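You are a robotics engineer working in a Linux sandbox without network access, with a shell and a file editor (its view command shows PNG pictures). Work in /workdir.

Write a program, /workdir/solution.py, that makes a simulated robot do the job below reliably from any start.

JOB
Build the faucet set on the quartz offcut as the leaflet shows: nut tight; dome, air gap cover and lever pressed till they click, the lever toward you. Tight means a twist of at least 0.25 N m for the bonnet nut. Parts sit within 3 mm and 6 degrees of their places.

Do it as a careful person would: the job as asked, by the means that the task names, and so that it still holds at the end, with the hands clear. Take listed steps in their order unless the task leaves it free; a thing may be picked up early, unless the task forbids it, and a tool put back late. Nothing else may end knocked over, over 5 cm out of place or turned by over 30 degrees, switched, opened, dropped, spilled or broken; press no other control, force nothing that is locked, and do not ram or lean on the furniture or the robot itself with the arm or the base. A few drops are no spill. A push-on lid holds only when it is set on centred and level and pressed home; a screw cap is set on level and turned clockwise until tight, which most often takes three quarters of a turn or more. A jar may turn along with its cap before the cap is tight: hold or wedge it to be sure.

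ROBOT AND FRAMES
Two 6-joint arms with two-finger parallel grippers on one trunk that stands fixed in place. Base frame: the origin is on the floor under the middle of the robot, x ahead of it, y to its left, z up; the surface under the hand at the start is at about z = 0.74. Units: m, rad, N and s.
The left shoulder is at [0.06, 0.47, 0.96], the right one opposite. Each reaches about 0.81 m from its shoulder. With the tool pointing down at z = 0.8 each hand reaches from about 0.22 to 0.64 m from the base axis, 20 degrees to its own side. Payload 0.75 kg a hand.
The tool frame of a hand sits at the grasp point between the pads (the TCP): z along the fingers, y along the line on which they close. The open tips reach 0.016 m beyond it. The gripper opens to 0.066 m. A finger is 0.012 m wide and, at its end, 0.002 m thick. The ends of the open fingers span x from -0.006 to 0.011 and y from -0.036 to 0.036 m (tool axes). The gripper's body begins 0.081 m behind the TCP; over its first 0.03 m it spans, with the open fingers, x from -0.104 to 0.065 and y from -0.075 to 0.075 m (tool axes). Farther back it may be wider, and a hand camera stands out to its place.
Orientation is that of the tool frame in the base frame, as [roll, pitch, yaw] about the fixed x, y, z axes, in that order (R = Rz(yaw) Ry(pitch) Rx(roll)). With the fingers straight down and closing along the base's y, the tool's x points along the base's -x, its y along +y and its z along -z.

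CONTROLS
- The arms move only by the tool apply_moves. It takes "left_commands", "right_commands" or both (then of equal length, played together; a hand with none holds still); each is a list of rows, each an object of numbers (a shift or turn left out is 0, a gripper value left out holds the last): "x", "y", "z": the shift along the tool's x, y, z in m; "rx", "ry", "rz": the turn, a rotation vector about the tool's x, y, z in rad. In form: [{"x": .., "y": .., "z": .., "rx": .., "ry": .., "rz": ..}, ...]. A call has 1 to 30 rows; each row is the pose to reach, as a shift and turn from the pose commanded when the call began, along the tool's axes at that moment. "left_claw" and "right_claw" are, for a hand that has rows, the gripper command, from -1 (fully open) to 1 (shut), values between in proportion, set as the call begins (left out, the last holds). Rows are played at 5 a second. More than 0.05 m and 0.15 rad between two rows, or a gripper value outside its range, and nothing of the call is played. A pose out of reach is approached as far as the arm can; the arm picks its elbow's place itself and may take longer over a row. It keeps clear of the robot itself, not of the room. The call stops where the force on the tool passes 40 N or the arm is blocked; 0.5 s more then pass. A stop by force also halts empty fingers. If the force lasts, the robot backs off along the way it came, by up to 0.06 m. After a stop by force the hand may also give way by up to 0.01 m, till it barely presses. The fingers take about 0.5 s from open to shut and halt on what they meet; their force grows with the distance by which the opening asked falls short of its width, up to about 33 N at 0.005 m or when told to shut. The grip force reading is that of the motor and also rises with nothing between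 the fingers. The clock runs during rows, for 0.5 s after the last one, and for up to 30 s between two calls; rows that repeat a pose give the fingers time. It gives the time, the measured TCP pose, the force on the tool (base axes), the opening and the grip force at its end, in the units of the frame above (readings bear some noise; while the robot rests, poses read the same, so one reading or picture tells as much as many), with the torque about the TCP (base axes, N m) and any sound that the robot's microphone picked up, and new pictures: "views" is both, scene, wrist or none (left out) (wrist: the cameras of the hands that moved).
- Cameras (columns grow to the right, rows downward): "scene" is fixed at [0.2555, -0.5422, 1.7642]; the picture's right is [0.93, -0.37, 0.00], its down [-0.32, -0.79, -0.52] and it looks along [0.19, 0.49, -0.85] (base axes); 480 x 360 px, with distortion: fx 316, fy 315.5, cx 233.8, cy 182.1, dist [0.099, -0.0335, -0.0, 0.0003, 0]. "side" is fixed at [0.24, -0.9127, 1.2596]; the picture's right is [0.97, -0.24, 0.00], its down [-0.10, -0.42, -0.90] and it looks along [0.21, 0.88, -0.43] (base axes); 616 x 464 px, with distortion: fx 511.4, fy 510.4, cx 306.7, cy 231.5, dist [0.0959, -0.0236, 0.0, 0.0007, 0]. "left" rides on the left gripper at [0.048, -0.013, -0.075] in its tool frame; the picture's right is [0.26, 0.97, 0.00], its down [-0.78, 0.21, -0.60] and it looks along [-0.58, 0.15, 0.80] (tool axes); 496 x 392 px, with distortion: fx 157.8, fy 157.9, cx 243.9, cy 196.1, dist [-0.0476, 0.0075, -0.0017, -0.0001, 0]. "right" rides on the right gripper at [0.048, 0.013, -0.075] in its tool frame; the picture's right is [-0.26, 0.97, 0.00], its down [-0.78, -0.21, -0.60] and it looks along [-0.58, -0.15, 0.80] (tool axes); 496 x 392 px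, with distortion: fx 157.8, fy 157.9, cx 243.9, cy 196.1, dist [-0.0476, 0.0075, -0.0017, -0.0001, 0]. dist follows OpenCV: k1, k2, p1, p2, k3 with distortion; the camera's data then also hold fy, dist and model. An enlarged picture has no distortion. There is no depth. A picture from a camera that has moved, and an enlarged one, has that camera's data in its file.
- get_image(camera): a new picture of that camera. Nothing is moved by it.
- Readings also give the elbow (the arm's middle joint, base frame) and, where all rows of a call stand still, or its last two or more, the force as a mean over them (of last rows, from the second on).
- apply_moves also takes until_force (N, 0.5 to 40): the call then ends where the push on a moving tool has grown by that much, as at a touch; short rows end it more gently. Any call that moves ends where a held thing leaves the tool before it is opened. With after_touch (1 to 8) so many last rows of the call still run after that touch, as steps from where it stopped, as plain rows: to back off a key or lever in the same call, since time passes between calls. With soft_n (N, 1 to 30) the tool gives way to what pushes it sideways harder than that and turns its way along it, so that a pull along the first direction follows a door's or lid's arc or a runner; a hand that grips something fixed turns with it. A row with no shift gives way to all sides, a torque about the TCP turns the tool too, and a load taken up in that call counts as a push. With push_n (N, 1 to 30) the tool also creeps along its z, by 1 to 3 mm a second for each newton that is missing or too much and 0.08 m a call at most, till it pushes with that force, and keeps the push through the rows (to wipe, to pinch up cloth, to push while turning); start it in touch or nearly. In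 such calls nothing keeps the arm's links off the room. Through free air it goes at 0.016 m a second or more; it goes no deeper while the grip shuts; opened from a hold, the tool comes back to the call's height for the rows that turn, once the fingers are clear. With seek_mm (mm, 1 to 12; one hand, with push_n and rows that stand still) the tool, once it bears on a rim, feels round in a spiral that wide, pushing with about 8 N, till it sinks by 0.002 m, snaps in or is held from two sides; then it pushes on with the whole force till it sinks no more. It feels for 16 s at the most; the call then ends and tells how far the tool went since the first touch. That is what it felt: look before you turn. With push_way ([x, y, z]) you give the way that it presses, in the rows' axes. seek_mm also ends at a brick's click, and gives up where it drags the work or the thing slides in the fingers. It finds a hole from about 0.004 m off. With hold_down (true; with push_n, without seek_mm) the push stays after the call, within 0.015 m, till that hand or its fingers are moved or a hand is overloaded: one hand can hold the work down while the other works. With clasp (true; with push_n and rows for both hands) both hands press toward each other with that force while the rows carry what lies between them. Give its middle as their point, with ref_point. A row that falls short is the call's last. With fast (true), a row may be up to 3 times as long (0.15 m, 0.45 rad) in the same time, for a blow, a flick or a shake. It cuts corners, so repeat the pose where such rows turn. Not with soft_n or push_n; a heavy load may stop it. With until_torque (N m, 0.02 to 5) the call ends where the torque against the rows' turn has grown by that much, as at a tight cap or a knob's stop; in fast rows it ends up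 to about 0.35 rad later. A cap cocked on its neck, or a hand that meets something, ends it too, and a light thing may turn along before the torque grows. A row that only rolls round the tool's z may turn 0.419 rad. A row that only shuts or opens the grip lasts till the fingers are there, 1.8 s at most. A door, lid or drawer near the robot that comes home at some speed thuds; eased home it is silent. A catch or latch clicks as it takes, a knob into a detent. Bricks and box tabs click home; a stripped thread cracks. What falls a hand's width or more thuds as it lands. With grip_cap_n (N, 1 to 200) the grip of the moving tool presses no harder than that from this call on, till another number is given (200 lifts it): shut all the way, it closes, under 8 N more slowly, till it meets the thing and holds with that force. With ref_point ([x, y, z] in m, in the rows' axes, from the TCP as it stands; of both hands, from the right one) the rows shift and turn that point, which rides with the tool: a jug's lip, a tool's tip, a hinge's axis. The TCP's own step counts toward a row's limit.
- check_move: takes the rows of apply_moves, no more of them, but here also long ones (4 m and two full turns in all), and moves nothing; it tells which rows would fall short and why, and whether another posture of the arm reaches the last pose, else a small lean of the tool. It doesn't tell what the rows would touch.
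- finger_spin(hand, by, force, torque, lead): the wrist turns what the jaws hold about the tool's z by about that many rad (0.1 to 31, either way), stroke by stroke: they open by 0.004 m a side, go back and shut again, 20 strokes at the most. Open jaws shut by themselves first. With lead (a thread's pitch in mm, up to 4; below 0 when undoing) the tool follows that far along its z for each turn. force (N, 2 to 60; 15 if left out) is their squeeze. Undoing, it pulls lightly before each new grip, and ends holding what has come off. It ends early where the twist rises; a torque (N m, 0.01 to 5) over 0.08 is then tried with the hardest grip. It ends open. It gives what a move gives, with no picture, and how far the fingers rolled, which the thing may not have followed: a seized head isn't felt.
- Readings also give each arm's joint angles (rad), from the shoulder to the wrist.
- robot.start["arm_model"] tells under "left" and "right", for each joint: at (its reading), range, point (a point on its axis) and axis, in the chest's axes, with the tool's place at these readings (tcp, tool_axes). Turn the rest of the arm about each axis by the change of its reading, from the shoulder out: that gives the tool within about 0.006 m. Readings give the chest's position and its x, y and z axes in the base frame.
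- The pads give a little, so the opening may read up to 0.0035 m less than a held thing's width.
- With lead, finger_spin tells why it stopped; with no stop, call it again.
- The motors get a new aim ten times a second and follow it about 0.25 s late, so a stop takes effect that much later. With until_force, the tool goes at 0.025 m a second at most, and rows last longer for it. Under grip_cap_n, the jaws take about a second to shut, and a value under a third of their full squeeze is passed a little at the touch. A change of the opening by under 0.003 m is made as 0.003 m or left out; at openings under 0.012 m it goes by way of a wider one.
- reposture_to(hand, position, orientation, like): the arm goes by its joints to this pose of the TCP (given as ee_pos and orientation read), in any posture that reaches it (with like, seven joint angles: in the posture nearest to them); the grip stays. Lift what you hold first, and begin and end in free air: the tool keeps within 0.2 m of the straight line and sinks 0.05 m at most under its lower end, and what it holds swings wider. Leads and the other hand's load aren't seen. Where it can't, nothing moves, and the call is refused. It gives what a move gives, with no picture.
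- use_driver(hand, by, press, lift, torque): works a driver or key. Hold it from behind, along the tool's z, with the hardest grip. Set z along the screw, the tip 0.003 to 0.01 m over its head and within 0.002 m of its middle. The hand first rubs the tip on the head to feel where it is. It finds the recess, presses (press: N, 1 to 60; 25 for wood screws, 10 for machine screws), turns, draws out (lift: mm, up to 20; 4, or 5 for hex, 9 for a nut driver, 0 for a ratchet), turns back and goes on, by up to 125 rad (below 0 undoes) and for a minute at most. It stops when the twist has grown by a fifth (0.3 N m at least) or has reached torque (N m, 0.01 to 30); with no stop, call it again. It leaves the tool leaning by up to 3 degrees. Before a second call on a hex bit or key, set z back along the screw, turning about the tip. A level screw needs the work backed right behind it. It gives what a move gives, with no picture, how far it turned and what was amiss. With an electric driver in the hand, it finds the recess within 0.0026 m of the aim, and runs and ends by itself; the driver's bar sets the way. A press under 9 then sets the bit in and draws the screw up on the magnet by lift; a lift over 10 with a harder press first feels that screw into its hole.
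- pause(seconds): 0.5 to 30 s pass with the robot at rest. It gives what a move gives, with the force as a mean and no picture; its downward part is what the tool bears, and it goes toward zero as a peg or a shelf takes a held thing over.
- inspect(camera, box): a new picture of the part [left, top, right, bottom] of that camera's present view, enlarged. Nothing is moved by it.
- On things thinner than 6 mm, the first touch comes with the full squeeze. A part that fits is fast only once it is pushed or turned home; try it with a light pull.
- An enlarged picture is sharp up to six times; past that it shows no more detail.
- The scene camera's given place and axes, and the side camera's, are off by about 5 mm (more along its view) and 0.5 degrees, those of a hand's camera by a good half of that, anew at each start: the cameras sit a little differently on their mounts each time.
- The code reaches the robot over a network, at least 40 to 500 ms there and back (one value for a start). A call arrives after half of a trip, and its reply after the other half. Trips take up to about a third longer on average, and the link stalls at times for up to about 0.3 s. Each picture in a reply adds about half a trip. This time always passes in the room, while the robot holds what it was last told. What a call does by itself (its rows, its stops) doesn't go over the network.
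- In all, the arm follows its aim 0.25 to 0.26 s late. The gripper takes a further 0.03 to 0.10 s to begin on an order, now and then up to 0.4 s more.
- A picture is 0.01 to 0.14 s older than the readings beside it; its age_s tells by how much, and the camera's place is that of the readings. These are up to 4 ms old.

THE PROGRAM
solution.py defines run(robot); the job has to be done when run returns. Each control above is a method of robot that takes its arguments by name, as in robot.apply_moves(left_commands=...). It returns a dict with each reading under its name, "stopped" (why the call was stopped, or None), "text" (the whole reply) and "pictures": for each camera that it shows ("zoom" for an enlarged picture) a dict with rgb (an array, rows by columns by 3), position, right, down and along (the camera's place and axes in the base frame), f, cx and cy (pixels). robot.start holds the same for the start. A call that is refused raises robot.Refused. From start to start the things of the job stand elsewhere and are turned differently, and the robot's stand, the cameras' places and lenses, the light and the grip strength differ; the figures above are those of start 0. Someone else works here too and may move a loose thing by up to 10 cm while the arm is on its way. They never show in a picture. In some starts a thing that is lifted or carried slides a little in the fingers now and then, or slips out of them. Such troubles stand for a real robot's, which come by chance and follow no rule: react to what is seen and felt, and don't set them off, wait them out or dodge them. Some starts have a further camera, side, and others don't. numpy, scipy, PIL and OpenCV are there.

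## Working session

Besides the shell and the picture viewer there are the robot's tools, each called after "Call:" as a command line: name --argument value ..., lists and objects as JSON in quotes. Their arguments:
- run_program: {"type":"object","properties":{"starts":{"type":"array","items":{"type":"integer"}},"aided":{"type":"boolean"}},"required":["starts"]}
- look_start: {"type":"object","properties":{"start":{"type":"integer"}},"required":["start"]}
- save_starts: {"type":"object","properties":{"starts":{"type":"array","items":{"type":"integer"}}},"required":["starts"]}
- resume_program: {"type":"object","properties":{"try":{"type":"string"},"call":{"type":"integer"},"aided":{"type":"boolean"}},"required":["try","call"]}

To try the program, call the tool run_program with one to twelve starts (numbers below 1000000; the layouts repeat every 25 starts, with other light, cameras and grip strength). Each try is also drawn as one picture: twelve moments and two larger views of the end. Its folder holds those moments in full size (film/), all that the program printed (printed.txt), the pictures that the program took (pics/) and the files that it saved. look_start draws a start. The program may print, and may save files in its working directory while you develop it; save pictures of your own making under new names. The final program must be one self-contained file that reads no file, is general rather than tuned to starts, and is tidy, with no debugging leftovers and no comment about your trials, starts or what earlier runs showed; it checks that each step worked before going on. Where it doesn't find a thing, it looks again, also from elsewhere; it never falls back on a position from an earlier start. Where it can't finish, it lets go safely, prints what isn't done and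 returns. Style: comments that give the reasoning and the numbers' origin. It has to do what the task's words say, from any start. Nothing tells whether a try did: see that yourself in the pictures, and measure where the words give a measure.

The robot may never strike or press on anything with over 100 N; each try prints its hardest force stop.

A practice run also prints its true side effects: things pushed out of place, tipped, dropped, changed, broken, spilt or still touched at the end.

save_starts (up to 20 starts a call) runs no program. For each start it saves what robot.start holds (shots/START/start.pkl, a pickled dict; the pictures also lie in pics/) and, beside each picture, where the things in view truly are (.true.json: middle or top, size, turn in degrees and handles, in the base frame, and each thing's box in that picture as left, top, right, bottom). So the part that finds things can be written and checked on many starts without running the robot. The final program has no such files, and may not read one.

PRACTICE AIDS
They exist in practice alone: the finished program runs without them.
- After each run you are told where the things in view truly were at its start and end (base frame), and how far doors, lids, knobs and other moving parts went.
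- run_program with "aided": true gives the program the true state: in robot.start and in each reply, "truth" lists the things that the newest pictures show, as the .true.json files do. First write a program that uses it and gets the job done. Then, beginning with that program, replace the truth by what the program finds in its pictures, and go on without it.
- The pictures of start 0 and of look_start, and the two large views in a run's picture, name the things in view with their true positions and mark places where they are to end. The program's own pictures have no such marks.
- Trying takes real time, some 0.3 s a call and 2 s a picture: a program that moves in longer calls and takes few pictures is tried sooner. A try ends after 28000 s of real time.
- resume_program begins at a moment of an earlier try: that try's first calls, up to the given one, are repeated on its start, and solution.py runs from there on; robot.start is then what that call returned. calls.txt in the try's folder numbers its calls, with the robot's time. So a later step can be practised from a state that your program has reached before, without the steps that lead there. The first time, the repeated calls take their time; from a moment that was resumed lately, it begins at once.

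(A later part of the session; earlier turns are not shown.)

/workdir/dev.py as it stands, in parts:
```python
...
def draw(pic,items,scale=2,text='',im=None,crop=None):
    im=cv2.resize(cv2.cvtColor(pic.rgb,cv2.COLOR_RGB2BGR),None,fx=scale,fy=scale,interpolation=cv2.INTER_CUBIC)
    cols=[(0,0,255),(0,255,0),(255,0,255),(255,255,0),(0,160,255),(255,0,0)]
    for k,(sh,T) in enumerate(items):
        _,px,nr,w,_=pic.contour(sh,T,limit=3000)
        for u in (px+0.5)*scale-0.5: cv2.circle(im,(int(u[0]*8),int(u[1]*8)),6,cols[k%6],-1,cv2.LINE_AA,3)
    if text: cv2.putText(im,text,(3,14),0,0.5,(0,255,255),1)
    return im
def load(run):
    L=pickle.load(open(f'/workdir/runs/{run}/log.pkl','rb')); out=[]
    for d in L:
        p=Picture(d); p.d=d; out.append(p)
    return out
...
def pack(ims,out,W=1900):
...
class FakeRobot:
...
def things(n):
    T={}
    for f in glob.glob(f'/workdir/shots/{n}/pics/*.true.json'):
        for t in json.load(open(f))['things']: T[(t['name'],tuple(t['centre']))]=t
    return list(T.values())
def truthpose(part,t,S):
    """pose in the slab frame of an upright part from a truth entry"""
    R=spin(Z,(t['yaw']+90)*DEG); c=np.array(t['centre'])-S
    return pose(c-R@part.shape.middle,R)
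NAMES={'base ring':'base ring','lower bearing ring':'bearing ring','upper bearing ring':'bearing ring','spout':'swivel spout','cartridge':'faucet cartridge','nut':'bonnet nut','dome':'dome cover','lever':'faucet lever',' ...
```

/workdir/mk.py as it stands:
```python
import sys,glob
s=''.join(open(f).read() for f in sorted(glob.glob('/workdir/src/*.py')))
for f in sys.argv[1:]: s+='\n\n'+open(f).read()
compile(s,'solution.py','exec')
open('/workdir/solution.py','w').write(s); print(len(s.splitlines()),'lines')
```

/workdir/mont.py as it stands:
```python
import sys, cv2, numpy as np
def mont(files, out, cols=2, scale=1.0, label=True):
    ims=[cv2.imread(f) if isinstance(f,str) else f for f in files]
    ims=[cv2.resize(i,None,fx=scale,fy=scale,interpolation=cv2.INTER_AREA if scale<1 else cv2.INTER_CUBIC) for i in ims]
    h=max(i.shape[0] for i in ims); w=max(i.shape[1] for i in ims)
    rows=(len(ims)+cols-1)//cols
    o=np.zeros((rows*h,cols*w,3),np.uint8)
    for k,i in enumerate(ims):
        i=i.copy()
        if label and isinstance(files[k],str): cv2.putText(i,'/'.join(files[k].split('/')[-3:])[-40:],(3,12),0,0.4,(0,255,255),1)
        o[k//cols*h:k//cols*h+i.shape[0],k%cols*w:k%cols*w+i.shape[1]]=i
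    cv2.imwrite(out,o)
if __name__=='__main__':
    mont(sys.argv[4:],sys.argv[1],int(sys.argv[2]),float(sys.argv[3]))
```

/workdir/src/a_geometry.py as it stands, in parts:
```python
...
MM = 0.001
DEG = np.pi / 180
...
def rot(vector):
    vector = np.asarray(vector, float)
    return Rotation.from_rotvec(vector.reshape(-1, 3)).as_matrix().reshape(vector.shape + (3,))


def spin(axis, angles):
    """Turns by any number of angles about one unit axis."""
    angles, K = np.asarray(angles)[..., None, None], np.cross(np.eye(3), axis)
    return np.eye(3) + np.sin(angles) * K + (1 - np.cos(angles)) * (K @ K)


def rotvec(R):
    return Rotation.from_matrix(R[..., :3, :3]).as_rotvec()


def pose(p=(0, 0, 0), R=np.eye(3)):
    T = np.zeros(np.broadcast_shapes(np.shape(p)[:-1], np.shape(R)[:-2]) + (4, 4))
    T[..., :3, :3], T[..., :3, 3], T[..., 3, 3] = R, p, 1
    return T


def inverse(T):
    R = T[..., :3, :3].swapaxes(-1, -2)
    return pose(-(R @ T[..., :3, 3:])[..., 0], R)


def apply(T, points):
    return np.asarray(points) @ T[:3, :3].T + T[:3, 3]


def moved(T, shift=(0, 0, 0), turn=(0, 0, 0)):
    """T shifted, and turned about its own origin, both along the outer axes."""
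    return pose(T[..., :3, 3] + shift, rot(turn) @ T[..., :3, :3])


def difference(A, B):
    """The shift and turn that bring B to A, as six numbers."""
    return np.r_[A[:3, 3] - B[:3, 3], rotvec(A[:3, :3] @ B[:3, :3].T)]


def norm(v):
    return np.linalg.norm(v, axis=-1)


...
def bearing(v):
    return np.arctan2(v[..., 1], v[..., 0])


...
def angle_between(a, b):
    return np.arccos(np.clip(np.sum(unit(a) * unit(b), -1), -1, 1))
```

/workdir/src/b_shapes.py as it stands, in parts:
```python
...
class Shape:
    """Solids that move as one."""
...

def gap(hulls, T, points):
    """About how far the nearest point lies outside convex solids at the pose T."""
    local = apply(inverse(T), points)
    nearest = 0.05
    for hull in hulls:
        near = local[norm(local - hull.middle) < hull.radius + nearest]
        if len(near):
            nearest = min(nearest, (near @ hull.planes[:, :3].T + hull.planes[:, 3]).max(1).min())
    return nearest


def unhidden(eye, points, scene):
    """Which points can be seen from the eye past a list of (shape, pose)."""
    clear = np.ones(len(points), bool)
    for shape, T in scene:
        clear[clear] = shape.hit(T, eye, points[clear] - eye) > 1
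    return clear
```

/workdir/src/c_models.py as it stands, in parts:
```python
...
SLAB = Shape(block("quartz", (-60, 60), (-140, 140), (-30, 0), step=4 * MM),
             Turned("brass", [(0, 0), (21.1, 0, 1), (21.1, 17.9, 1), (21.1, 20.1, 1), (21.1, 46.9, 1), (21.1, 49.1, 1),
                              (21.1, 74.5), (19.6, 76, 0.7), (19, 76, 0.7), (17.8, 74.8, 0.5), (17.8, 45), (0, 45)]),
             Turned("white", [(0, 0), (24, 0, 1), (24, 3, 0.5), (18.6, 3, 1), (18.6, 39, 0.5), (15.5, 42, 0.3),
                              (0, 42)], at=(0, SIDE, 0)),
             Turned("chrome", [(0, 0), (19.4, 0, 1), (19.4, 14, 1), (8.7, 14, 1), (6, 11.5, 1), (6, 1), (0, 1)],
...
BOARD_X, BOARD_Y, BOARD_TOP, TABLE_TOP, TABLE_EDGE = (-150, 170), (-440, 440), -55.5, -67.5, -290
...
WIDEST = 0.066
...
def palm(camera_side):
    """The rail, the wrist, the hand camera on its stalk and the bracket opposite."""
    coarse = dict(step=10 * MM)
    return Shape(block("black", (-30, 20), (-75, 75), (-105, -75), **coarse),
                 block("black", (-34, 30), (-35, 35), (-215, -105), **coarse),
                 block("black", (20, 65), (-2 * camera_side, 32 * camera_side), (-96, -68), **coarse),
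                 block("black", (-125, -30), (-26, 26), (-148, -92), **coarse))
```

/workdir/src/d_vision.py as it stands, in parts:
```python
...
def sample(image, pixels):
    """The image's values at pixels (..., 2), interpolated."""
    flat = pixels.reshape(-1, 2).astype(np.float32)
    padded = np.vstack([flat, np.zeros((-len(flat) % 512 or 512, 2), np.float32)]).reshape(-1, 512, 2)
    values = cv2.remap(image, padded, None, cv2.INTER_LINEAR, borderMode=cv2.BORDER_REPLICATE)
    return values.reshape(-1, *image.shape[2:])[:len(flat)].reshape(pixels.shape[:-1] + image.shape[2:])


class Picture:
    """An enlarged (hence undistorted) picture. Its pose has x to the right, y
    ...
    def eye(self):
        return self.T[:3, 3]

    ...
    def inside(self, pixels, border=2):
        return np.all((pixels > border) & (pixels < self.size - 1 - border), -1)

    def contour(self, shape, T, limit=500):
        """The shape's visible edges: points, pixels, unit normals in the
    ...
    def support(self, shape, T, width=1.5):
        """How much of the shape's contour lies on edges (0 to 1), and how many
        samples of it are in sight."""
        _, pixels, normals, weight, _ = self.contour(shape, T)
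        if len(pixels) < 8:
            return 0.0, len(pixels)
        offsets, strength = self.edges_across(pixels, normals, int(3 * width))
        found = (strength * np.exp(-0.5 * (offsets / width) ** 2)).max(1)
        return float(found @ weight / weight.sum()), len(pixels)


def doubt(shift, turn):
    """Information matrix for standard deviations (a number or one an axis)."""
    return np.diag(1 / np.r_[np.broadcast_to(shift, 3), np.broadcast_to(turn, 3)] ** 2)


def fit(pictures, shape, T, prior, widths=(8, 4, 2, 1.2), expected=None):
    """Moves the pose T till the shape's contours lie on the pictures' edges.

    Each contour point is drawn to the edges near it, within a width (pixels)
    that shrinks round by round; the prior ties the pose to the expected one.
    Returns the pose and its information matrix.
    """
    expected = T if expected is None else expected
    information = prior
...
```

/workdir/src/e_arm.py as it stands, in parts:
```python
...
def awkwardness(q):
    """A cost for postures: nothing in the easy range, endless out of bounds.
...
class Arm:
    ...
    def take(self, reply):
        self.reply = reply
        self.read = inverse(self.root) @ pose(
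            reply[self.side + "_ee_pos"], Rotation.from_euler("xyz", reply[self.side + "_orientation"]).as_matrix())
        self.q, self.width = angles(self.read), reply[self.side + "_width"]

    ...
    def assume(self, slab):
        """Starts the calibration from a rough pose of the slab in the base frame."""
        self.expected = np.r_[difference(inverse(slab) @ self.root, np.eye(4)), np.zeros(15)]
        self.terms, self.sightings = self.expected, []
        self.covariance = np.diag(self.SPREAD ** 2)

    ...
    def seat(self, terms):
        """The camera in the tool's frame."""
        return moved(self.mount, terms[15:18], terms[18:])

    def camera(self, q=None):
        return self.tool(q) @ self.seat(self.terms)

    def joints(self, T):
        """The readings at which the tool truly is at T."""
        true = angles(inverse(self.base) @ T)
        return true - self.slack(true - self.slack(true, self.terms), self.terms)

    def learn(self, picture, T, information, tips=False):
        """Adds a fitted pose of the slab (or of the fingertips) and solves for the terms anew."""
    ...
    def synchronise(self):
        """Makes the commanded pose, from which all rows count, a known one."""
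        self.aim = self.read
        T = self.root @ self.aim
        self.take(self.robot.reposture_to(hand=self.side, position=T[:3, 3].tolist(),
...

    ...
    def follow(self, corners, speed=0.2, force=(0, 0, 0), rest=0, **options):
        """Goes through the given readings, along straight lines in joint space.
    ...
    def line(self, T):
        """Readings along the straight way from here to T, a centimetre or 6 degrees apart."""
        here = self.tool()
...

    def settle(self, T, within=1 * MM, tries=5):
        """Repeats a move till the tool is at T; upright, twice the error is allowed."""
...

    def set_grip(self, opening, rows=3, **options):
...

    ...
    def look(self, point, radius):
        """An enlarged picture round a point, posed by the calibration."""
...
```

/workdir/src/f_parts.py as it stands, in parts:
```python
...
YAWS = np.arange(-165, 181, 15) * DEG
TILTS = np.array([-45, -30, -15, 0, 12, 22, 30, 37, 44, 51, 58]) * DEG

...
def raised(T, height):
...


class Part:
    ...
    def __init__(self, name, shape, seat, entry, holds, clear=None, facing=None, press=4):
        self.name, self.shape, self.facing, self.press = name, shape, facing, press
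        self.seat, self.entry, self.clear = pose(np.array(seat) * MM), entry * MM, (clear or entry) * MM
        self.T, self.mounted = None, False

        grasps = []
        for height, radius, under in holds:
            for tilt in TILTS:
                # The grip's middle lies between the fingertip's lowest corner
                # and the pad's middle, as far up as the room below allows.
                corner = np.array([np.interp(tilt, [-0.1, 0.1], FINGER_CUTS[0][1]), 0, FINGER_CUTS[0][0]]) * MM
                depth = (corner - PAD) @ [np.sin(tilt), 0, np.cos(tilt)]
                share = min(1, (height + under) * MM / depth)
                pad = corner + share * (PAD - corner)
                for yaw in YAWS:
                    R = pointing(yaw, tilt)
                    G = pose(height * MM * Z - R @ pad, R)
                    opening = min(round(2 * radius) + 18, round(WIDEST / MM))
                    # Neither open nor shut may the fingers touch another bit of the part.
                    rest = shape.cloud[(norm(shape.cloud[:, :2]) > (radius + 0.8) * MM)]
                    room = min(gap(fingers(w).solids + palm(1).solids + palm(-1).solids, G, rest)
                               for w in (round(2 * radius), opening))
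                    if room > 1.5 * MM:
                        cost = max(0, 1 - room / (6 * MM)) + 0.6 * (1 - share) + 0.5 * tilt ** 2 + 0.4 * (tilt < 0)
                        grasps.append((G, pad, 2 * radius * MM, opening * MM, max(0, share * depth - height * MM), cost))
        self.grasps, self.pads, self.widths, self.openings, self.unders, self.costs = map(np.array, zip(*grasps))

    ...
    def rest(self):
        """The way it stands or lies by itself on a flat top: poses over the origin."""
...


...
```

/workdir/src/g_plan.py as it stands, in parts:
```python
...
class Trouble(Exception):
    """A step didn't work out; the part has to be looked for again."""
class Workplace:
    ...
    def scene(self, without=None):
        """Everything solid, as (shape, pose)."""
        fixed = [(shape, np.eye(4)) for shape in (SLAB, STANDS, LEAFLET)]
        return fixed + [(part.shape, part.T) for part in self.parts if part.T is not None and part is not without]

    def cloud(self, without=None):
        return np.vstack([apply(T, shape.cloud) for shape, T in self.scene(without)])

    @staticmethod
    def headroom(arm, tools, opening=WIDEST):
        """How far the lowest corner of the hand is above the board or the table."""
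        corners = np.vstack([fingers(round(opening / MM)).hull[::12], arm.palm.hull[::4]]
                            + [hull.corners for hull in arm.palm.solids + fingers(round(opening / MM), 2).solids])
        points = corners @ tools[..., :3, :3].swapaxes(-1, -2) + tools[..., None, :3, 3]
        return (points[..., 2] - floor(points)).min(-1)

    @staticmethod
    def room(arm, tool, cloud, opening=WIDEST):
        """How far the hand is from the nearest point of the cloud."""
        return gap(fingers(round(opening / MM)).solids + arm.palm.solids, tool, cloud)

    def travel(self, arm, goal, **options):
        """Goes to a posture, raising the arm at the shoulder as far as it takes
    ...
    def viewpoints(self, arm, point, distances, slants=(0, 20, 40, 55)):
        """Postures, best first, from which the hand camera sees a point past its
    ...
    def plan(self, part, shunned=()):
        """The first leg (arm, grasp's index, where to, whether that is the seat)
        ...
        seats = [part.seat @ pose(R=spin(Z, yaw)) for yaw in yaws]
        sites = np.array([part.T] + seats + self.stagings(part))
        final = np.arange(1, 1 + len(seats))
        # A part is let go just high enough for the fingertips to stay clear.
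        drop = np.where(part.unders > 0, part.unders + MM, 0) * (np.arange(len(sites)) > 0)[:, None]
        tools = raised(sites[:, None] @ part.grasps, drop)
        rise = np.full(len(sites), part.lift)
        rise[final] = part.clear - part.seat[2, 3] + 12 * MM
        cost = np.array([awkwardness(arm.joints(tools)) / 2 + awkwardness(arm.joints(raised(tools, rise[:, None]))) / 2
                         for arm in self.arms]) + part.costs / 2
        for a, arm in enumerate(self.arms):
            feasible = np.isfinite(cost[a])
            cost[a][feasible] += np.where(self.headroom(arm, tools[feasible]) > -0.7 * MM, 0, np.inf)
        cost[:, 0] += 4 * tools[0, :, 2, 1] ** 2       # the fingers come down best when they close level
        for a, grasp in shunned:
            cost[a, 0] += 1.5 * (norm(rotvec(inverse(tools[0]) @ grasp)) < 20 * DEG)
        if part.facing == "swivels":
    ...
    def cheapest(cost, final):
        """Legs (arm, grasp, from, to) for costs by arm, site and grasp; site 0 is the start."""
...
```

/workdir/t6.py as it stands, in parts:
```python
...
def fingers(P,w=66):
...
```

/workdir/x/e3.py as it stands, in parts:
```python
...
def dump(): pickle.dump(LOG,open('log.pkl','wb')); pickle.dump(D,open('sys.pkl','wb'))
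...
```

```bash
cd /workdir; mkdir -p old; mv t2.py t3.py t4.py t5.py t6.py t7.py t8.py t9.py x/e1.py x/e2.py x/e3.py x/e4.py old/ 2>/dev/null
python3 - <<'E'
import re
s=open('src/b_shapes.py').read()
a=s.index('def gap('); b=s.index('def unhidden')
s=s[:a]+'''def gap(hulls, T, points, limit=0.04):
    """About how far the nearest point lies outside convex solids at the pose T."""
    local = apply(inverse(T), points)
    corners = np.vstack([hull.corners for hull in hulls])
    for k in range(3):
        local = local[(local[:, k] > corners[:, k].min() - limit) & (local[:, k] < corners[:, k].max() + limit)]
    for hull in hulls:
        near = local[norm(local - hull.middle) < hull.radius + limit]
        if len(near):
            limit = min(limit, (hull.planes[:, :3] @ near.T + hull.planes[:, 3:]).max(0).min())
    return limit


'''+s[b:]
open('src/b_shapes.py','w').write(s)
s=open('src/g_plan.py').read()
a=s.index("        cost = np.array([awkwardness(arm.joints(tools))"); b=s.index("    @staticmethod\n    def cheapest")
s=s[:a]+'''        # Round parts give the same tool pose many times over; each is judged once.
        keys = (tools.reshape(-1, 16) @ np.sin(np.arange(16) ** 2)).round(7)
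        _, first, same = np.unique(keys, return_index=True, return_inverse=True)
        same = same.reshape(tools.shape[:2])
        low, high = tools.reshape(-1, 4, 4)[first], raised(tools, rise[:, None]).reshape(-1, 4, 4)[first]
        effort = np.array([awkwardness(arm.joints(low)) + awkwardness(arm.joints(high)) for arm in self.arms]) / 2
        for arm, row in zip(self.arms, effort):
            row[np.isfinite(row)] += np.where(self.headroom(arm, low[np.isfinite(row)]) > -0.7 * MM, 0, np.inf)
        cost = effort[:, same] + part.costs / 2
        cost[:, 0] += 4 * tools[0, :, 2, 1] ** 2       # the fingers come down best when they close level
        for a, grasp in shunned:
            cost[a, 0] += 1.5 * (norm(rotvec(inverse(tools[0]) @ grasp)) < 20 * DEG)
        if part.facing == "swivels":
            cost[:, final] += (0.8 * (np.abs(yaws) > 0.01) + 0.4 * np.abs(yaws))[:, None]

        # The slab's top is left out: the fingertips are meant to come close to it.
        cloud = self.cloud(part)
        cloud = cloud[(np.abs(cloud[:, 2]) > 0.5 * MM) | np.any(np.abs(cloud[:, :2]) > [0.055, 0.135], 1)]
        tree = cKDTree(cloud[(norm(cloud[:, :2] - part.seat[:2, 3]) > 0.035) & (cloud[:, 2] > MM)])
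        for s in final:
            cost[:, s] += np.inf if tree.query(apply(sites[s], part.shape.cloud))[0].min() < 8 * MM else 0

        checked = set()
        while True:
            legs = self.cheapest(cost, final)
            if legs is None:
                raise Trouble(f"no grip brings the {part.name} to its seat")
            fresh = {(a, same[s, g]): g for a, g, *ends in legs for s in ends if (a, same[s, g]) not in checked}
            if not fresh:
                self.legs = legs, sites, cost
                a, g, _, s = legs[0]
                return self.arms[a], g, sites[s], s in final
            for (a, k), g in fresh.items():
                near = cloud[norm(cloud - apply(low[k], -0.08 * Z)) < 0.2]
                room = min(self.room(self.arms[a], raised(low[k], h), near, w, 6 * MM)
                           for h, w in ((0, part.widths[g]), (0, part.openings[g]), (0.015, part.openings[g]),
                                        (0.035, part.openings[g])))
                cost[a, same == k] += np.inf if room < -0.5 * MM else 3 * (1 - room / (6 * MM)) ** 2
            checked |= set(fresh)

'''+s[b:]
s=s.replace('''    def room(arm, tool, cloud, opening=WIDEST):
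        """How far the hand is from the nearest point of the cloud."""
        return gap(fingers(round(opening / MM)).solids + arm.palm.solids, tool, cloud)''','''    def room(arm, tool, cloud, opening=WIDEST, limit=0.04):
        """How far the hand is from the nearest point of the cloud."""
        return gap(fingers(round(opening / MM)).solids + arm.palm.solids, tool, cloud, limit)''')
open('src/g_plan.py','w').write(s)
s=open('src/f_parts.py').read()
s=s.replace("palm(-1).solids, G, rest)","palm(-1).solids, G, rest, 6 * MM)")
open('src/f_parts.py','w').write(s)
E
cat > t.py <<'E'
from dev import *
t0=time.time()
for n in (2,1):
  w=Workplace(FakeRobot(n)); th=things(n); print('init',time.time()-t0)
  S=np.array([t for t in th if t['name']=='quartz offcut'][0]['centre'])-[0,0,.0095]
  for a in w.arms: a.assume(pose(S))
  for p in w.parts:
    c=sorted([t for t in th if t['name']==NAMES[p.name]],key=lambda t:t['centre'][1]); t=c[-1 if p.name.startswith('upper') else 0]
    p.T=truthpose(p,t,S)
    if t['tilt']>5: p.T=pose(np.r_[(np.array(t['centre'])-S)[:2],BOARD_TOP*MM],spin(Z,(t['yaw']+90)*DEG))@p.rest()[0]
  for p in w.parts:
    t0=time.time()
    try:
        w.plan(p); legs,sites,cost=w.legs; print(f'{p.name} {time.time()-t0:.1f}s {len(sites)}x{len(p.grasps)}')
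        for a,g,s0,s1 in legs:
            G=p.grasps[g]; o=f'   {"LR"[a]} tilt {np.arccos(-G[2,2])/DEG:.0f} h {apply(G,p.pads[g])[2]*1000:.0f} '
            for s in (s0,s1):
                T=sites[s]@G; o+=f'| at {(sites[s][:3,3]*1000).round()} az {bearing(T[:3,2])/DEG:.0f} tilt {np.arccos(-T[2,2])/DEG:.0f} yaw {bearing(sites[s][:3,0])/DEG:.0f} c {cost[a,s,g]:.2f} '
            print(o)
    except Trouble as e: print(e,time.time()-t0)
    p.T=p.seat
E
timeout 500 python3 t.py
```

```text
init 2.925767183303833
base ring 0.7s 169x528
   L tilt 37 h 4 | at [-75. 215. -48.] az -90 tilt 37 yaw 0 c 0.27 | at [0. 0. 0.] az -30 tilt 37 yaw 60 c 0.26 
lower bearing ring 1.6s 169x528
   L tilt 51 h 2 | at [-75. 300. -47.] az 30 tilt 51 yaw 0 c 0.97 | at [ 0.  0. 10.] az -75 tilt 51 yaw -105 c 1.77 
spout 1.0s 49x160
   L tilt 44 h 36 | at [ 70. 216. -54.] az -60 tilt 44 yaw -90 c 0.15 | at [ 0.  0. 14.] az -15 tilt 44 yaw -45 c 1.36 
upper bearing ring 1.6s 169x528
   L tilt 44 h 2 | at [-75. 385. -47.] az -75 tilt 44 yaw 0 c 0.91 | at [ 0.  0. 62.] az -30 tilt 44 yaw 45 c 2.17 
cartridge 1.1s 146x244
   R tilt 58 h 47 | at [-97. -98. -56.] az 74 tilt 58 yaw 74 c 0.91 | at [ 0.  0. 50.] az 0 tilt 58 yaw 0 c 0.61 
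nut 0.4s 169x264
   R tilt 37 h 14 | at [ -69. -212.  -55.] az 84 tilt 37 yaw -126 c 0.10 | at [ 0.  0. 72.] az 45 tilt 37 yaw -165 c 0.13 
dome 0.7s 169x264
   R tilt 37 h 6 | at [-110. -436.  -56.] az -64 tilt 37 yaw -169 c 0.26 | at [ 0.  0. 90.] az 45 tilt 37 yaw -60 c 3.21 
lever 0.5s 73x102
   R tilt 12 h 12 | at [  43. -219.  -54.] az -2 tilt 12 yaw 163 c 0.01 | at [-110. -317.  -56.] az 90 tilt 12 yaw -105 c 0.01 
   R tilt 30 h 12 | at [-110. -317.  -56.] az -75 tilt 30 yaw -105 c 0.42 | at [  0.   0. 105.] az 30 tilt 30 yaw 0 c 1.31 
air gap cover 2.6s 169x528
   R tilt 30 h 36 | at [ 140. -354.  -55.] az -32 tilt 30 yaw -167 c 0.07 | at [-205.   80.  -68.] az -0 tilt 30 yaw -135 c 0.11 
   L tilt 22 h 24 | at [-205.   80.  -68.] az -105 tilt 22 yaw -135 c 0.04 | at [ 0. 95.  3.] az -60 tilt 22 yaw -90 c 0.40 
no grip brings the soap pump to its seat 1.1636803150177002
init 3.392744302749634
base ring 0.3s 169x528
   R tilt 51 h 4 | at [-75. 215. -48.] az 45 tilt 51 yaw 0 c 2.00 | at [0. 0. 0.] az -15 tilt 51 yaw -60 c 0.26 
lower bearing ring 2.2s 169x528
   L tilt 0 h 2 | at [-75. 300. -47.] az -60 tilt 0 yaw 0 c 0.78 | at [-205.  120.  -68.] az 165 tilt 0 yaw -135 c 0.10 
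   R tilt 30 h 2 | at [-205.  120.  -68.] az 15 tilt 30 yaw -135 c 0.18 | at [ 0.  0. 10.] az -0 tilt 30 yaw -150 c 1.78 
spout 0.4s 46x160
   L tilt 37 h 36 | at [ 33. 253. -48.] az -1 tilt 28 yaw -116 c 0.28 | at [-205.  210.  -60.] az -155 tilt 28 yaw 90 c 0.10 
   R tilt 30 h 36 | at [-205.  210.  -60.] az 101 tilt 45 yaw 90 c 0.07 | at [ 0.  0. 14.] az 15 tilt 30 yaw 0 c 0.08 
upper bearing ring 2.3s 169x528
   L tilt 0 h 2 | at [-75. 385. -47.] az -75 tilt 0 yaw 0 c 0.80 | at [-205.  120.  -68.] az 165 tilt 0 yaw -120 c 0.10 
   R tilt 30 h 2 | at [-205.  120.  -68.] az 15 tilt 30 yaw -120 c 0.18 | at [ 0.  0. 62.] az 45 tilt 30 yaw -90 c 2.01 
cartridge 1.3s 146x244
   R tilt 30 h 47 | at [-136.  -64.  -56.] az 144 tilt 30 yaw 99 c 0.43 | at [ 0.  0. 50.] az 45 tilt 30 yaw 0 c 0.43 
nut 0.3s 169x264
   R tilt 30 h 14 | at [-125. -264.  -55.] az 121 tilt 30 yaw -74 c 0.07 | at [ 0.  0. 72.] az 30 tilt 30 yaw -165 c 0.10 
dome 0.5s 169x264
   R tilt 30 h 6 | at [-156. -347.  -56.] az 107 tilt 30 yaw -13 c 0.22 | at [ 0.  0. 90.] az 45 tilt 30 yaw -75 c 3.18 
lever 0.4s 90x102
   R tilt 22 h 12 | at [  17. -193.  -54.] az 16 tilt 22 yaw 166 c 0.30 | at [-205. -239.  -68.] az 120 tilt 22 yaw -90 c 0.04 
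   R tilt 30 h 12 | at [-205. -239.  -68.] az -75 tilt 30 yaw -90 c 0.07 | at [  0.   0. 105.] az 15 tilt 30 yaw 0 c 0.66 
air gap cover 1.6s 169x528
   R tilt 58 h 36 | at [ 123. -383.  -55.] az 38 tilt 58 yaw -157 c 0.28 | at [ 0. 95.  3.] az -0 tilt 58 yaw 165 c 0.68 
no grip brings the soap pump to its seat 1.0586400032043457
```

```bash
cd /workdir; python3 - <<'E'
s=open('src/g_plan.py').read()
s=s.replace('''        # The slab's top is left out: the fingertips are meant to come close to it.
        cloud = self.cloud(part)
        cloud = cloud[(np.abs(cloud[:, 2]) > 0.5 * MM) | np.any(np.abs(cloud[:, :2]) > [0.055, 0.135], 1)]
        tree = cKDTree(cloud[(norm(cloud[:, :2] - part.seat[:2, 3]) > 0.035) & (cloud[:, 2] > MM)])
''','''        # What the part will rest on is left out: the fingertips are meant to come close to it.
        cloud = self.cloud(part)
        aside = norm(cloud[:, :2] - part.seat[:2, 3])
        tree = cKDTree(cloud[(aside > 0.035) & (cloud[:, 2] > MM)])
        cloud = cloud[(aside > 0.05) | (cloud[:, 2] > max(part.seat[2, 3], 0) + MM)]
''')
s=s.replace("            if legs is None:\n","            self.cost = cost, tools\n            if legs is None:\n")
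open('src/g_plan.py','w').write(s)
E
cat > t2.py <<'E'
from dev import *
n=2
w=Workplace(FakeRobot(n)); th=things(n)
S=np.array([t for t in th if t['name']=='quartz offcut'][0]['centre'])-[0,0,.0095]
for a in w.arms: a.assume(pose(S))
for p in w.parts: p.T=p.seat
t=[t for t in th if t['name']=='soap pump'][0]
p.T=pose(np.r_[(np.array(t['centre'])-S)[:2],BOARD_TOP*MM],spin(Z,(t['yaw']+90)*DEG))@p.rest()[0]
print(p.T,len(p.grasps))
try: w.plan(p)
except Trouble: pass
cost,tools=w.cost
print(np.isfinite(cost).sum(2)[:,:30])
a=w.arms[1]
for g,G in enumerate(p.grasps):
    T=tools[0,g]
    if T[2,2]<-0.6: print(g,f'tilt {np.arccos(-G[2,2])/DEG:.0f} h {apply(G,p.pads[g])[2]*1000:.0f}',T[2,:3],a.joints(T),awkwardness(a.joints(T)),w.headroom(a,T))
E
timeout 500 python3 t2.py
```

```text
[[-0.485  0.122  0.866  0.019]
 [ 0.875  0.067  0.48  -0.361]
 [ 0.     0.99  -0.139 -0.03 ]
 [ 0.     0.     0.     1.   ]] 240
[[  0   2   2   1   0   0   0   0   3   4   2   1   0   0   1   2   2   2   3   4   5   5   5   4   3   0   0   0   0   3]
 [  0 125 129 129 125   0   0   0  62  59  65  68  67  58  45  45  57  67  68  69  63  66  82  99 113   0   2   0   0   0]]
124 tilt 45 h 53 [-0.799  0.    -0.602] [ 0.287  1.462  0.197 -0.254  2.379  2.823] inf 0.008896070074667299
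216 tilt 51 h 53 [ 0.71  -0.256 -0.656] [ 0.343  1.456  0.197 -0.42   2.251 -0.221] inf -0.002712623715647622
217 tilt 51 h 53 [ 0.731  0.    -0.682] [ 0.284  1.447  0.197 -0.216  2.293 -0.297] inf 0.0038447896073018906
229 tilt 58 h 53 [ 0.572 -0.495 -0.654] [ 0.407  1.459  0.197 -0.604  2.122 -0.132] inf -0.007632457085665657
230 tilt 58 h 53 [ 0.625 -0.256 -0.737] [ 0.344  1.433  0.197 -0.393  2.154 -0.212] inf -0.00021995948263683202
231 tilt 58 h 53 [ 0.643  0.    -0.766] [ 0.278  1.423  0.197 -0.18   2.199 -0.282] inf 0.008410168187668203
```

```bash
cd /workdir; python3 - <<'E'
s=open('src/f_parts.py').read()
s=s.replace("51, 58]) * DEG","51, 58, 70, 90, 110]) * DEG")
s=s.replace("share = min(1, (height + under) * MM / depth)","share = min(1, (height + under) * MM / max(depth, 1e-6))")
s=s.replace(" + 0.5 * tilt ** 2 + 0.4 * (tilt < 0)"," + 0.4 * (tilt < 0)")
open('src/f_parts.py','w').write(s)
s=open('src/g_plan.py').read()
s=s.replace("""            row[np.isfinite(row)] += np.where(self.headroom(arm, low[np.isfinite(row)]) > -0.7 * MM, 0, np.inf)
        cost = effort[:, same] + part.costs / 2
""","""            reached = np.isfinite(row)
            row[reached] += np.where(self.headroom(arm, low[reached], part.openings.max()) > -0.7 * MM, 0, np.inf)
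        cost = effort[:, same] + part.costs / 2 + 0.4 * angle_between(tools[..., :3, 2], -Z) ** 2
""")
s=s.replace("            self.cost = cost, tools\n","")
open('src/g_plan.py','w').write(s)
s=open('src/d_vision.py').read()
s=s.replace('''def doubt(''','''    def align(self, shape, T, reach):
        """T, shifted across the view by up to so many pixels to put its contour on edges."""
        _, pixels, normals, weight, _ = self.contour(shape, T, 150)
        if not len(pixels):
            return T
        shifts = np.mgrid[-reach:reach + 1:2, -reach:reach + 1:2].reshape(2, -1).T
        at = pixels + shifts[:, None]
        dx, dy = (sample(cv2.GaussianBlur(d, (0, 0), 1.5), at) for d in (self.dx, self.dy))
        nx, ny = normals[:, :1], normals[:, 1:]
        across, along = norm(dx * nx + dy * ny), norm(dy * nx - dx * ny)
        best = shifts[np.argmax(((across - along) / (across + along + 0.015) * self.inside(at)) @ weight)]
        return moved(T, self.T[:3, :2] @ best * ((apply(T, shape.middle) - self.eye) @ self.T[:3, 2]) / self.f)


def doubt(''').replace("len(pixels)\n\n\n    def align","len(pixels)\n\n    def align")
open('src/d_vision.py','w').write(s)
E
cat > src/h_hands.py <<'E'


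# ----------------------------------------------------------------------------
# Handling the parts
# ----------------------------------------------------------------------------

def turned_doubt(R, shift, turn):
    """Like doubt, with the axes of the frame R."""
    both = np.kron(np.eye(2), R[:3, :3])
    return both @ doubt(shift, turn) @ both.T


class Hands(Workplace):
    def calibrate(self, arm):
        """Ties the arm's readings to the slab, by pictures from postures far apart."""
        choices = np.array(list(self.viewpoints(arm, 0.02 * Z, (0.24, 0.32, 0.4))))
        choices = choices[arm.tool(choices)[:, 2, 3] > 0.11]
        q, visited = choices[0], []
        for _ in range(10):
            self.travel(arm, q, rest=1)
            picture = arm.look(0.02 * Z, 0.15)
            # Unaided, the camera may be rolled by 6 degrees and 20 mm too near or far.
            rough = len(arm.sightings) < 3
            along, fits = picture.T[:3, 2], []
            for roll, depth in [(r, d) for r in (0, -0.05, 0.05, -0.1, 0.1) for d in (0, -0.02, 0.02)][:15 if rough else 3]:
                T = picture.align(SLAB, pose(depth * along, rot(roll * along)), 50 if rough else 14)
                T, information = fit([picture], SLAB, T, doubt(0.02, 0.08), (6, 4, 2, 1.2))
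                fits.append((picture.support(SLAB, T)[0], T, information))
            support, T, information = max(fits, key=lambda f: f[0])
            note("calibrate", picture, [(SLAB, T)], support=support, off=difference(T, np.eye(4)) * 1000)
            if support > 0.3:
                arm.learn(picture, T, information)
            if len(arm.sightings) == 6:
                return
            visited.append(q)
            q = choices[norm((choices[:, None] - visited) * [2, 2, 1, 1, 1, 0.5]).min(1).argmax()]
        raise Trouble(f"the {arm.side} camera doesn't make out the slab")

    def sight(self, arm, part, spread=4 * MM):
        """Refines a resting part's pose with the hand camera."""
        picture = arm.look(part.middle, part.shape.radius + 3 * spread)
        picture.scene += self.scene(part)
        scale = picture.f / norm(part.middle - picture.eye)
        prior = doubt([spread, spread, 1.5 * MM], [0.04, 0.04, 0.1])
        guess = picture.align(part.shape, part.T, int(2 * spread * scale))
        T, _ = fit([picture], part.shape, guess, prior, (6, 4, 2, 1.2), expected=part.T)
        support, count = picture.support(part.shape, T)
        note("sight " + part.name, picture, [(part.shape, T), (part.shape, part.T)], support=support, count=count,
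             off=difference(T, part.T) * 1000)
        part.T = T
        return support

    def sight_held(self, arm, picture=None, spread=3 * MM):
        """Refines the held part's pose in the hand."""
        part, tool = self.held, arm.tool()
        expected = tool @ self.hold
        picture = picture or arm.look(apply(expected, part.shape.middle), part.shape.radius + 0.01)
        tool = arm.tool()
        expected = tool @ self.hold
        # The fingers centre a part; it is freest to turn about the line on which they close.
        prior = turned_doubt(tool, [spread, spread / 3, spread], np.array([15, 40, 15]) * spread)
        scale = picture.f / norm(apply(expected, part.shape.middle) - picture.eye)
        T, _ = fit([picture], part.shape, expected, prior, np.geomspace(max(spread * scale, 3), 1.2, 5))
        support, count = picture.support(part.shape, T)
        note("held " + part.name, picture, [(part.shape, T), (part.shape, expected)], support=support, count=count,
             off=difference(inverse(tool) @ T, self.hold) * 1000)
        self.hold = inverse(tool) @ T
        return T

    def pick(self, arm, part, g):
        grasp = part.grasps[g]
        top = max(apply(part.T, part.shape.hull)[:, 2].max(), 0)
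        hover = raised(part.T @ grasp, top + 0.03 - (part.T @ grasp)[2, 3])
        self.travel(arm, arm.joints(hover), opening=WIDEST, rest=1)
        self.sight(arm, part)
        arm.follow(arm.line(raised(part.T @ grasp, 0.022))[-1:], speed=0.08, opening=part.openings[g], rest=1)
        arm.settle(raised(part.T @ grasp, 0.02), 1.5 * MM, 3)
        self.sight(arm, part, 2 * MM)
        goal = part.T @ grasp
        arm.follow(arm.line(raised(goal, 2 * MM)), speed=0.03, rest=1)
        arm.settle(goal, 1.2 * MM)
        note("at grasp", off=difference(arm.tool(), goal) * 1000)
        arm.set_grip(0, 5)
        self.held, self.hold = part, inverse(arm.tool()) @ part.T
        note("gripped", off=difference(arm.tool(), goal) * 1000, width=arm.width * 1000, wanted=part.widths[g] * 1000,
             force=arm.reply[arm.side + "_gripper_force"])
        arm.follow(arm.line(raised(arm.tool(), part.lift)), speed=0.04, rest=1)
        self.sight_held(arm)

    def release(self, arm, opening, rise):
        part = self.held
        part.T, self.held = arm.tool() @ self.hold, None
        arm.set_grip(opening, 3)
        arm.follow(arm.line(raised(arm.tool(), rise)), speed=0.06, rest=1)

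    def sight_seat(self, arm):
        """One picture of the held part and of its seat. Returns how the slab
        seems to lie from here, which takes out what the calibration leaves."""
        part = self.held
        T = arm.tool() @ self.hold
        picture = arm.look((T[:3, 3] + part.seat[:3, 3] * [1, 1, 0] + (part.entry - 0.02) * Z) / 2, 0.06)
        T = self.sight_held(arm, picture, 1.5 * MM)
        picture.scene += [(part.shape, T)] + [(p.shape, p.T) for p in self.parts if p.mounted]
        slab, _ = fit([picture], SLAB, np.eye(4), doubt(1.5 * MM, 0.005), (10, 6, 4, 2, 1.2))
        note("seat " + part.name, picture, [(SLAB, slab), (part.shape, T)], support=picture.support(SLAB, slab),
             slab=difference(slab, np.eye(4)) * 1000, part=difference(inverse(slab) @ T, np.eye(4)) * 1000)
        return slab
E
cat > x/dbg.py <<'E'
import pickle, time, os
np.set_printoptions(precision=1, suppress=True, linewidth=200)
LOG = []
CALLS = [0]
SHAPES = {id(v): k for k, v in list(globals().items()) if isinstance(v, Shape)}
def fmt(v):
    if isinstance(v, (float, np.floating)): return f"{v:.2f}"
    if isinstance(v, tuple): return "(" + " ".join(fmt(x) for x in v) + ")"
    return str(v)
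def note(tag, picture=None, items=(), **values):
    if picture is not None:
        tag = f"#{len(LOG)} " + tag
        def name(sh): return SHAPES.get(id(sh)) or ("fingers", round(sh.solids[0].corners[:, 1].min() * 2000 - 0.4))
        LOG.append(dict(tag=tag, jpg=cv2.imencode(".png", picture.rgb)[1], f=picture.f, cx=picture.centre[0], cy=picture.centre[1], position=picture.eye.copy(),
                        right=picture.T[:3, 0].copy(), down=picture.T[:3, 1].copy(), along=picture.T[:3, 2].copy(), q=getattr(picture, "q", None),
                        scene=[(name(sh), T) for sh, T in picture.scene], items=[(name(sh), T) for sh, T in items]))
        with open("log.pkl", "ab") as f: pickle.dump(LOG[-1], f)
        LOG[-1] = None
    print(f"[{CALLS[0]}] {tag}", *(f"{k}={fmt(v)}" for k, v in values.items()), file=OUT, flush=True)
OUT = open("notes.txt", "a")
class Spy:
    def __init__(s, robot): s.robot, s.start, s.Refused, s.last = robot, robot.start, robot.Refused, robot.start
    def __getattr__(s, name):
        def call(**kw):
            t = time.time(); r = getattr(s.robot, name)(**kw); CALLS[0] += 1
            if "clock" in r: s.last = r
            keep = {k: v for k, v in r.items() if k not in ("pictures", "truth")}
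            with open("calls.pkl", "ab") as f: pickle.dump((CALLS[0], name, kw, keep, time.time() - t), f)
            snd = [l for l in r.get("text", "").splitlines() if "ound" in l or "click" in l or "thud" in l or "crack" in l]
            if r.get("stopped") or snd: note("   ->", stopped=r.get("stopped"), sound=snd)
            return r
        return call
def checkpoint(w, name):
    st = dict(arms=[{k: v for k, v in a.__dict__.items() if k not in ("robot", "palm", "reply")} for a in w.arms],
              parts=[{k: v for k, v in p.__dict__.items() if k in ("T", "mounted")} for p in w.parts],
              held=w.parts.index(w.held) if w.held else None, hold=w.hold, start=w.robot.start, calls=CALLS[0],
              extra={k: v for k, v in w.__dict__.items() if k not in ("arms", "parts", "held", "hold", "robot", "legs")})
    pickle.dump(st, open(f"cp_{name}.pkl", "wb")); note("CHECKPOINT " + name, clock=w.robot.last["clock"])
def restore(cls, robot, path):
    st = pickle.load(open(path, "rb")); spy = Spy(robot); now = robot.start; spy.start = st["start"]; w = cls(spy)
    for a, d in zip(w.arms, st["arms"]):
        a.__dict__.update(d)
        if a.side + "_ee_pos" in now: a.take(now)
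    for p, d in zip(w.parts, st["parts"]): p.__dict__.update(d)
    w.held = None if st["held"] is None else w.parts[st["held"]]; w.hold = st["hold"]; w.__dict__.update(st["extra"]); CALLS[0] = st["calls"]
    return w
NAMES = {'base ring':'base ring','lower bearing ring':'bearing ring','upper bearing ring':'bearing ring','spout':'swivel spout','cartridge':'faucet cartridge','nut':'bonnet nut','dome':'dome cover','lever':'faucet lever','air gap cover':'air gap cover','soap pump':'soap pump'}
def from_truth(w):
    th = w.robot.start["truth"]
    S = np.array([t for t in th if t['name'] == 'quartz offcut'][0]['centre']) - [0, 0, .0095]
    for a in w.arms: a.assume(pose(S))
    for p in w.parts:
        c = sorted([t for t in th if t['name'] == NAMES[p.name]], key=lambda t: t['centre'][1]); t = c[-1 if p.name.startswith('upper') else 0]
        R = spin(Z, (t['yaw'] + 90) * DEG)
        if t['tilt'] > 45: R = R @ p.rest()[0][:3, :3]
        h = p.shape.hull @ R.T
        p.T = pose(np.array(t['centre']) - S - R @ p.shape.middle, R)
    w.S = S
def tips(w):
    TIPS = Shape(*fingers(66, 2).solids); TIPS.edges = TIPS.edges[TIPS.edges[:, 2] > -0.017]
    for a in w.arms:
        a.synchronise()
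        p = a.look(apply(a.tool(), [0.003, 0, 0.005]), 0.04); p.T = a.mount; p.scene = []
        T, info = fit([p], TIPS, np.eye(4), doubt(.003, .005), (16, 10, 6, 3, 1.5))
        note("tips", p, [(fingers(66), T)], support=p.support(TIPS, T), off=difference(T, np.eye(4)) * 1000)
        a.learn(p, T, info, tips=True)
E
cat > x/e5.py <<'E'
def slide(w, arm, part, g, site):
    at = lambda slab, z: slab @ raised(site, z - site[2, 3]) @ inverse(w.hold)
    w.travel(arm, arm.joints(at(np.eye(4), part.clear + 0.015)), rest=1)
    arm.settle(at(np.eye(4), part.clear + 0.010), 1.5 * MM, 3)
    slab = w.sight_seat(arm)
    ok = arm.settle(at(slab, part.entry + 4 * MM), 0.8 * MM, 6)
    note("settled", ok=ok, off=difference(arm.tool(), at(slab, part.entry + 4 * MM)) * 1000)
    slab = w.sight_seat(arm)
    zs = np.r_[np.arange(part.entry, part.entry - 0.012, -0.004), np.arange(part.entry - 0.012, site[2, 3] + part.unders[g] + 0.004, -0.012), site[2, 3] + part.unders[g] + 0.002]
    for k, z in enumerate(zs):
        arm.follow([arm.joints(at(slab, z))], speed=0.02, rest=1)
        d = difference(arm.tool(), at(slab, z))
        note("down", z=z * 1000, off=d * 1000, F=np.array(arm.reply[arm.side + "_ft_force"]))
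        if k == 3: w.sight_seat(arm)
        if d[2] > 0.012: break
    w.sight_seat(arm)
    w.release(arm, part.openings[g], 0.06)
    part.mounted = True
    w.sight(arm, part)
    note("final", T=part.T[:3, 3] * 1000)
    part.T = site
def run(robot):
    w = Hands(Spy(robot)); from_truth(w); tips(w)
    for a in w.arms: w.calibrate(a); note("terms", base=a.terms[:3] * 1000, deg=a.terms[3:11] / DEG)
    checkpoint(w, "cal")
    for part in w.parts[:4]:
        arm, g, site, final = w.plan(part); note("plan " + part.name, arm=arm.side, final=final, tilt=np.arccos(-part.grasps[g][2, 2]) / DEG)
        w.pick(arm, part, g); checkpoint(w, "held_" + part.name.replace(" ", "_"))
        slide(w, arm, part, g, site); checkpoint(w, "done_" + part.name.replace(" ", "_"))
E
cat >> dev.py <<'E'
def unpickle(path):
    out=[]
    with open(path,'rb') as f:
        while True:
            try: out.append(pickle.load(f))
            except EOFError: return out
def shp(n): return globals()[n] if isinstance(n,str) else fingers(n[1])
def rdir(run): return sorted(glob.glob(f'/workdir/runs/{run}*'))[0]
def logs(run,idx=None):
    L=unpickle(rdir(run)+'/log.pkl'); out={}
    for k in (range(len(L)) if idx is None else idx):
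        d=L[k]; d['rgb']=cv2.imdecode(d['jpg'],1); p=Picture(d); p.q=d['q']; p.tag=d['tag']; p.scene=[(shp(n),T) for n,T in d['scene']]; p.items=[(shp(n),T) for n,T in d['items']]; out[k]=p
    return out
E
cat > sh.py <<'E'
from dev import *
# usage: sh.py RUN scale nitems idx...
run,scale,n=sys.argv[1],float(sys.argv[2]),int(sys.argv[3]); L=logs(run,[int(a) for a in sys.argv[4:]])
pack([draw(p,p.items[:n],scale,p.tag) for p in L.values()],'v/a.png',2020)
E
sed -i 's/for n in (2,1)/for n in (2,)/' t.py; timeout 300 python3 t.py; python3 mk.py x/dbg.py x/e5.py
```

```text
init 3.0681965351104736
base ring 0.5s 169x672
   L tilt 37 h 4 | at [-75. 215. -48.] az -90 tilt 37 yaw 0 c 0.33 | at [0. 0. 0.] az -30 tilt 37 yaw 60 c 0.32 
lower bearing ring 1.3s 169x672
   L tilt 37 h 2 | at [-75. 300. -47.] az -75 tilt 37 yaw 0 c 0.99 | at [ 0.  0. 10.] az -45 tilt 37 yaw 30 c 0.30 
spout 0.9s 49x184
   L tilt 44 h 36 | at [ 70. 216. -54.] az -60 tilt 44 yaw -90 c 0.24 | at [ 0.  0. 14.] az -15 tilt 44 yaw -45 c 1.45 
upper bearing ring 1.0s 169x672
   L tilt 37 h 2 | at [-75. 385. -47.] az 45 tilt 37 yaw 0 c 0.98 | at [ 0.  0. 62.] az -45 tilt 37 yaw -90 c 0.30 
cartridge 1.3s 146x334
   R tilt 58 h 47 | at [-97. -98. -56.] az 74 tilt 58 yaw 74 c 1.07 | at [ 0.  0. 50.] az 0 tilt 58 yaw 0 c 0.76 
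nut 0.4s 169x336
   R tilt 37 h 14 | at [ -69. -212.  -55.] az 84 tilt 37 yaw -126 c 0.17 | at [ 0.  0. 72.] az 45 tilt 37 yaw -165 c 0.19 
dome 0.6s 169x336
   R tilt 37 h 6 | at [-110. -436.  -56.] az -64 tilt 37 yaw -169 c 0.32 | at [ 0.  0. 90.] az 45 tilt 37 yaw -60 c 3.27 
lever 0.3s 73x124
   R tilt 0 h 12 | at [  43. -219.  -54.] az 163 tilt 0 yaw 163 c 0.02 | at [-119. -314.  -56.] az -120 tilt 0 yaw -120 c 0.00 
   R tilt 30 h 12 | at [-119. -314.  -56.] az -90 tilt 30 yaw -120 c 0.46 | at [  0.   0. 105.] az 30 tilt 30 yaw 0 c 0.86 
air gap cover 3.2s 169x672
   R tilt 30 h 36 | at [ 140. -354.  -55.] az -32 tilt 30 yaw -167 c 0.11 | at [-205.   80.  -68.] az -0 tilt 30 yaw -135 c 0.15 
   L tilt 22 h 24 | at [-205.   80.  -68.] az -105 tilt 22 yaw -135 c 0.06 | at [ 0. 95.  3.] az -60 tilt 22 yaw -90 c 0.42 
soap pump 2.0s 137x316
   R tilt 110 h 53 | at [  19. -361.  -30.] az 29 tilt 12 yaw 119 c 0.02 | at [ -85. -230.  -30.] az -75 tilt 12 yaw 15 c 0.02 
   R tilt 70 h 53 | at [ -85. -230.  -30.] az 77 tilt 32 yaw 15 c 0.14 | at [  0. -95. -30.] az 0 tilt 70 yaw 75 c 4.08 
1265 lines
```

Call:
run_program --starts '[2]' --aided true

```text
start 2: the program crashed; ended at 223 s after 135 calls; force stops 0; side effects: none; picture: runs/012_start2/film.png
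truly, at the start (base frame, m): base ring middle [0.45, 0.2, 0.764], turned -90.0 degrees; bearing ring middle [0.45, 0.285, 0.762], turned -90.0 degrees; swivel spout middle [0.595, 0.283, 0.795], turned 180.0 degrees; bearing ring middle [0.45, 0.37, 0.762], turned -90.0 degrees; faucet cartridge middle [0.428, -0.115, 0.788], turned -16.0 degrees; soap pump middle [0.596, -0.379, 0.762], turned 29.0 degrees; bonnet nut middle [0.456, -0.227, 0.764], turned 144.0 degrees; dome cover middle [0.415, -0.451, 0.759], turned 101.0 degrees; faucet lever middle [0.605, -0.245, 0.77], turned 73.0 degrees; air gap cover middle [0.665, -0.369, 0.778], turned 103.0 degrees; quartz offcut middle [0.525, -0.015, 0.817], turned -90.0 degrees; faucet kit board middle [0.535, -0.015, 0.769], turned -90.0 degrees
truly, at the end (base frame, m): base ring middle [0.524, -0.015, 0.812], turned -29.0 degrees; bearing ring middle [0.524, -0.015, 0.819], turned -59.0 degrees; swivel spout middle [0.641, 0.085, 0.775], turned 39.0 degrees; bearing ring middle [0.45, 0.37, 0.762], turned -90.0 degrees; faucet cartridge middle [0.428, -0.115, 0.788], turned -16.0 degrees; soap pump middle [0.596, -0.379, 0.762], turned 29.0 degrees; bonnet nut middle [0.456, -0.227, 0.764], turned 144.0 degrees; dome cover middle [0.415, -0.451, 0.759], turned 101.0 degrees; faucet lever middle [0.605, -0.245, 0.77], turned 73.0 degrees; air gap cover middle [0.665, -0.369, 0.778], turned 103.0 degrees; quartz offcut middle [0.525, -0.015, 0.817], turned -90.0 degrees; faucet kit board middle [0.535, -0.015, 0.769], turned -90.0 degrees; faucet leaflet middle [0.809, -0.041, 0.873], turned -91.0 degrees; purple t-shirt middle [0.487, -0.608, 0.784], its own corners (two of the hem, then the upper outer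 ends) [[0.495, -0.702, 0.743], [0.469, -0.598, 0.742], [0.616, -0.689, 0.752], [0.428, -0.677, 0.741]], the middle of its top edge [0.519, -0.498, 0.745], 12% lying open; polishing cloth middle [0.499, 0.525, 0.766], its own corners [[0.557, 0.601, 0.744], [0.515, 0.505, 0.742], [0.404, 0.599, 0.744], [0.6, 0.477, 0.751]], 21% lying open
Traceback (most recent call last):
  File "solution.py", line 1264, in run
    w.pick(arm, part, g); checkpoint(w, "held_" + part.name.replace(" ", "_"))
    ~~~~~~^^^^^^^^^^^^^^
  File "solution.py", line 1133, in pick
    self.travel(arm, arm.joints(hover), opening=WIDEST, rest=1)
    ~~~~~~~~~~~^^^^^^^^^^^^^^^^^^^^^^^^^^^^^^^^^^^^^^^^^^^^^^^^
  File "solution.py", line 937, in travel
    raise Trouble("the arm was stopped on its way")
<run_path>.Trouble: the arm was stopped on its way
```

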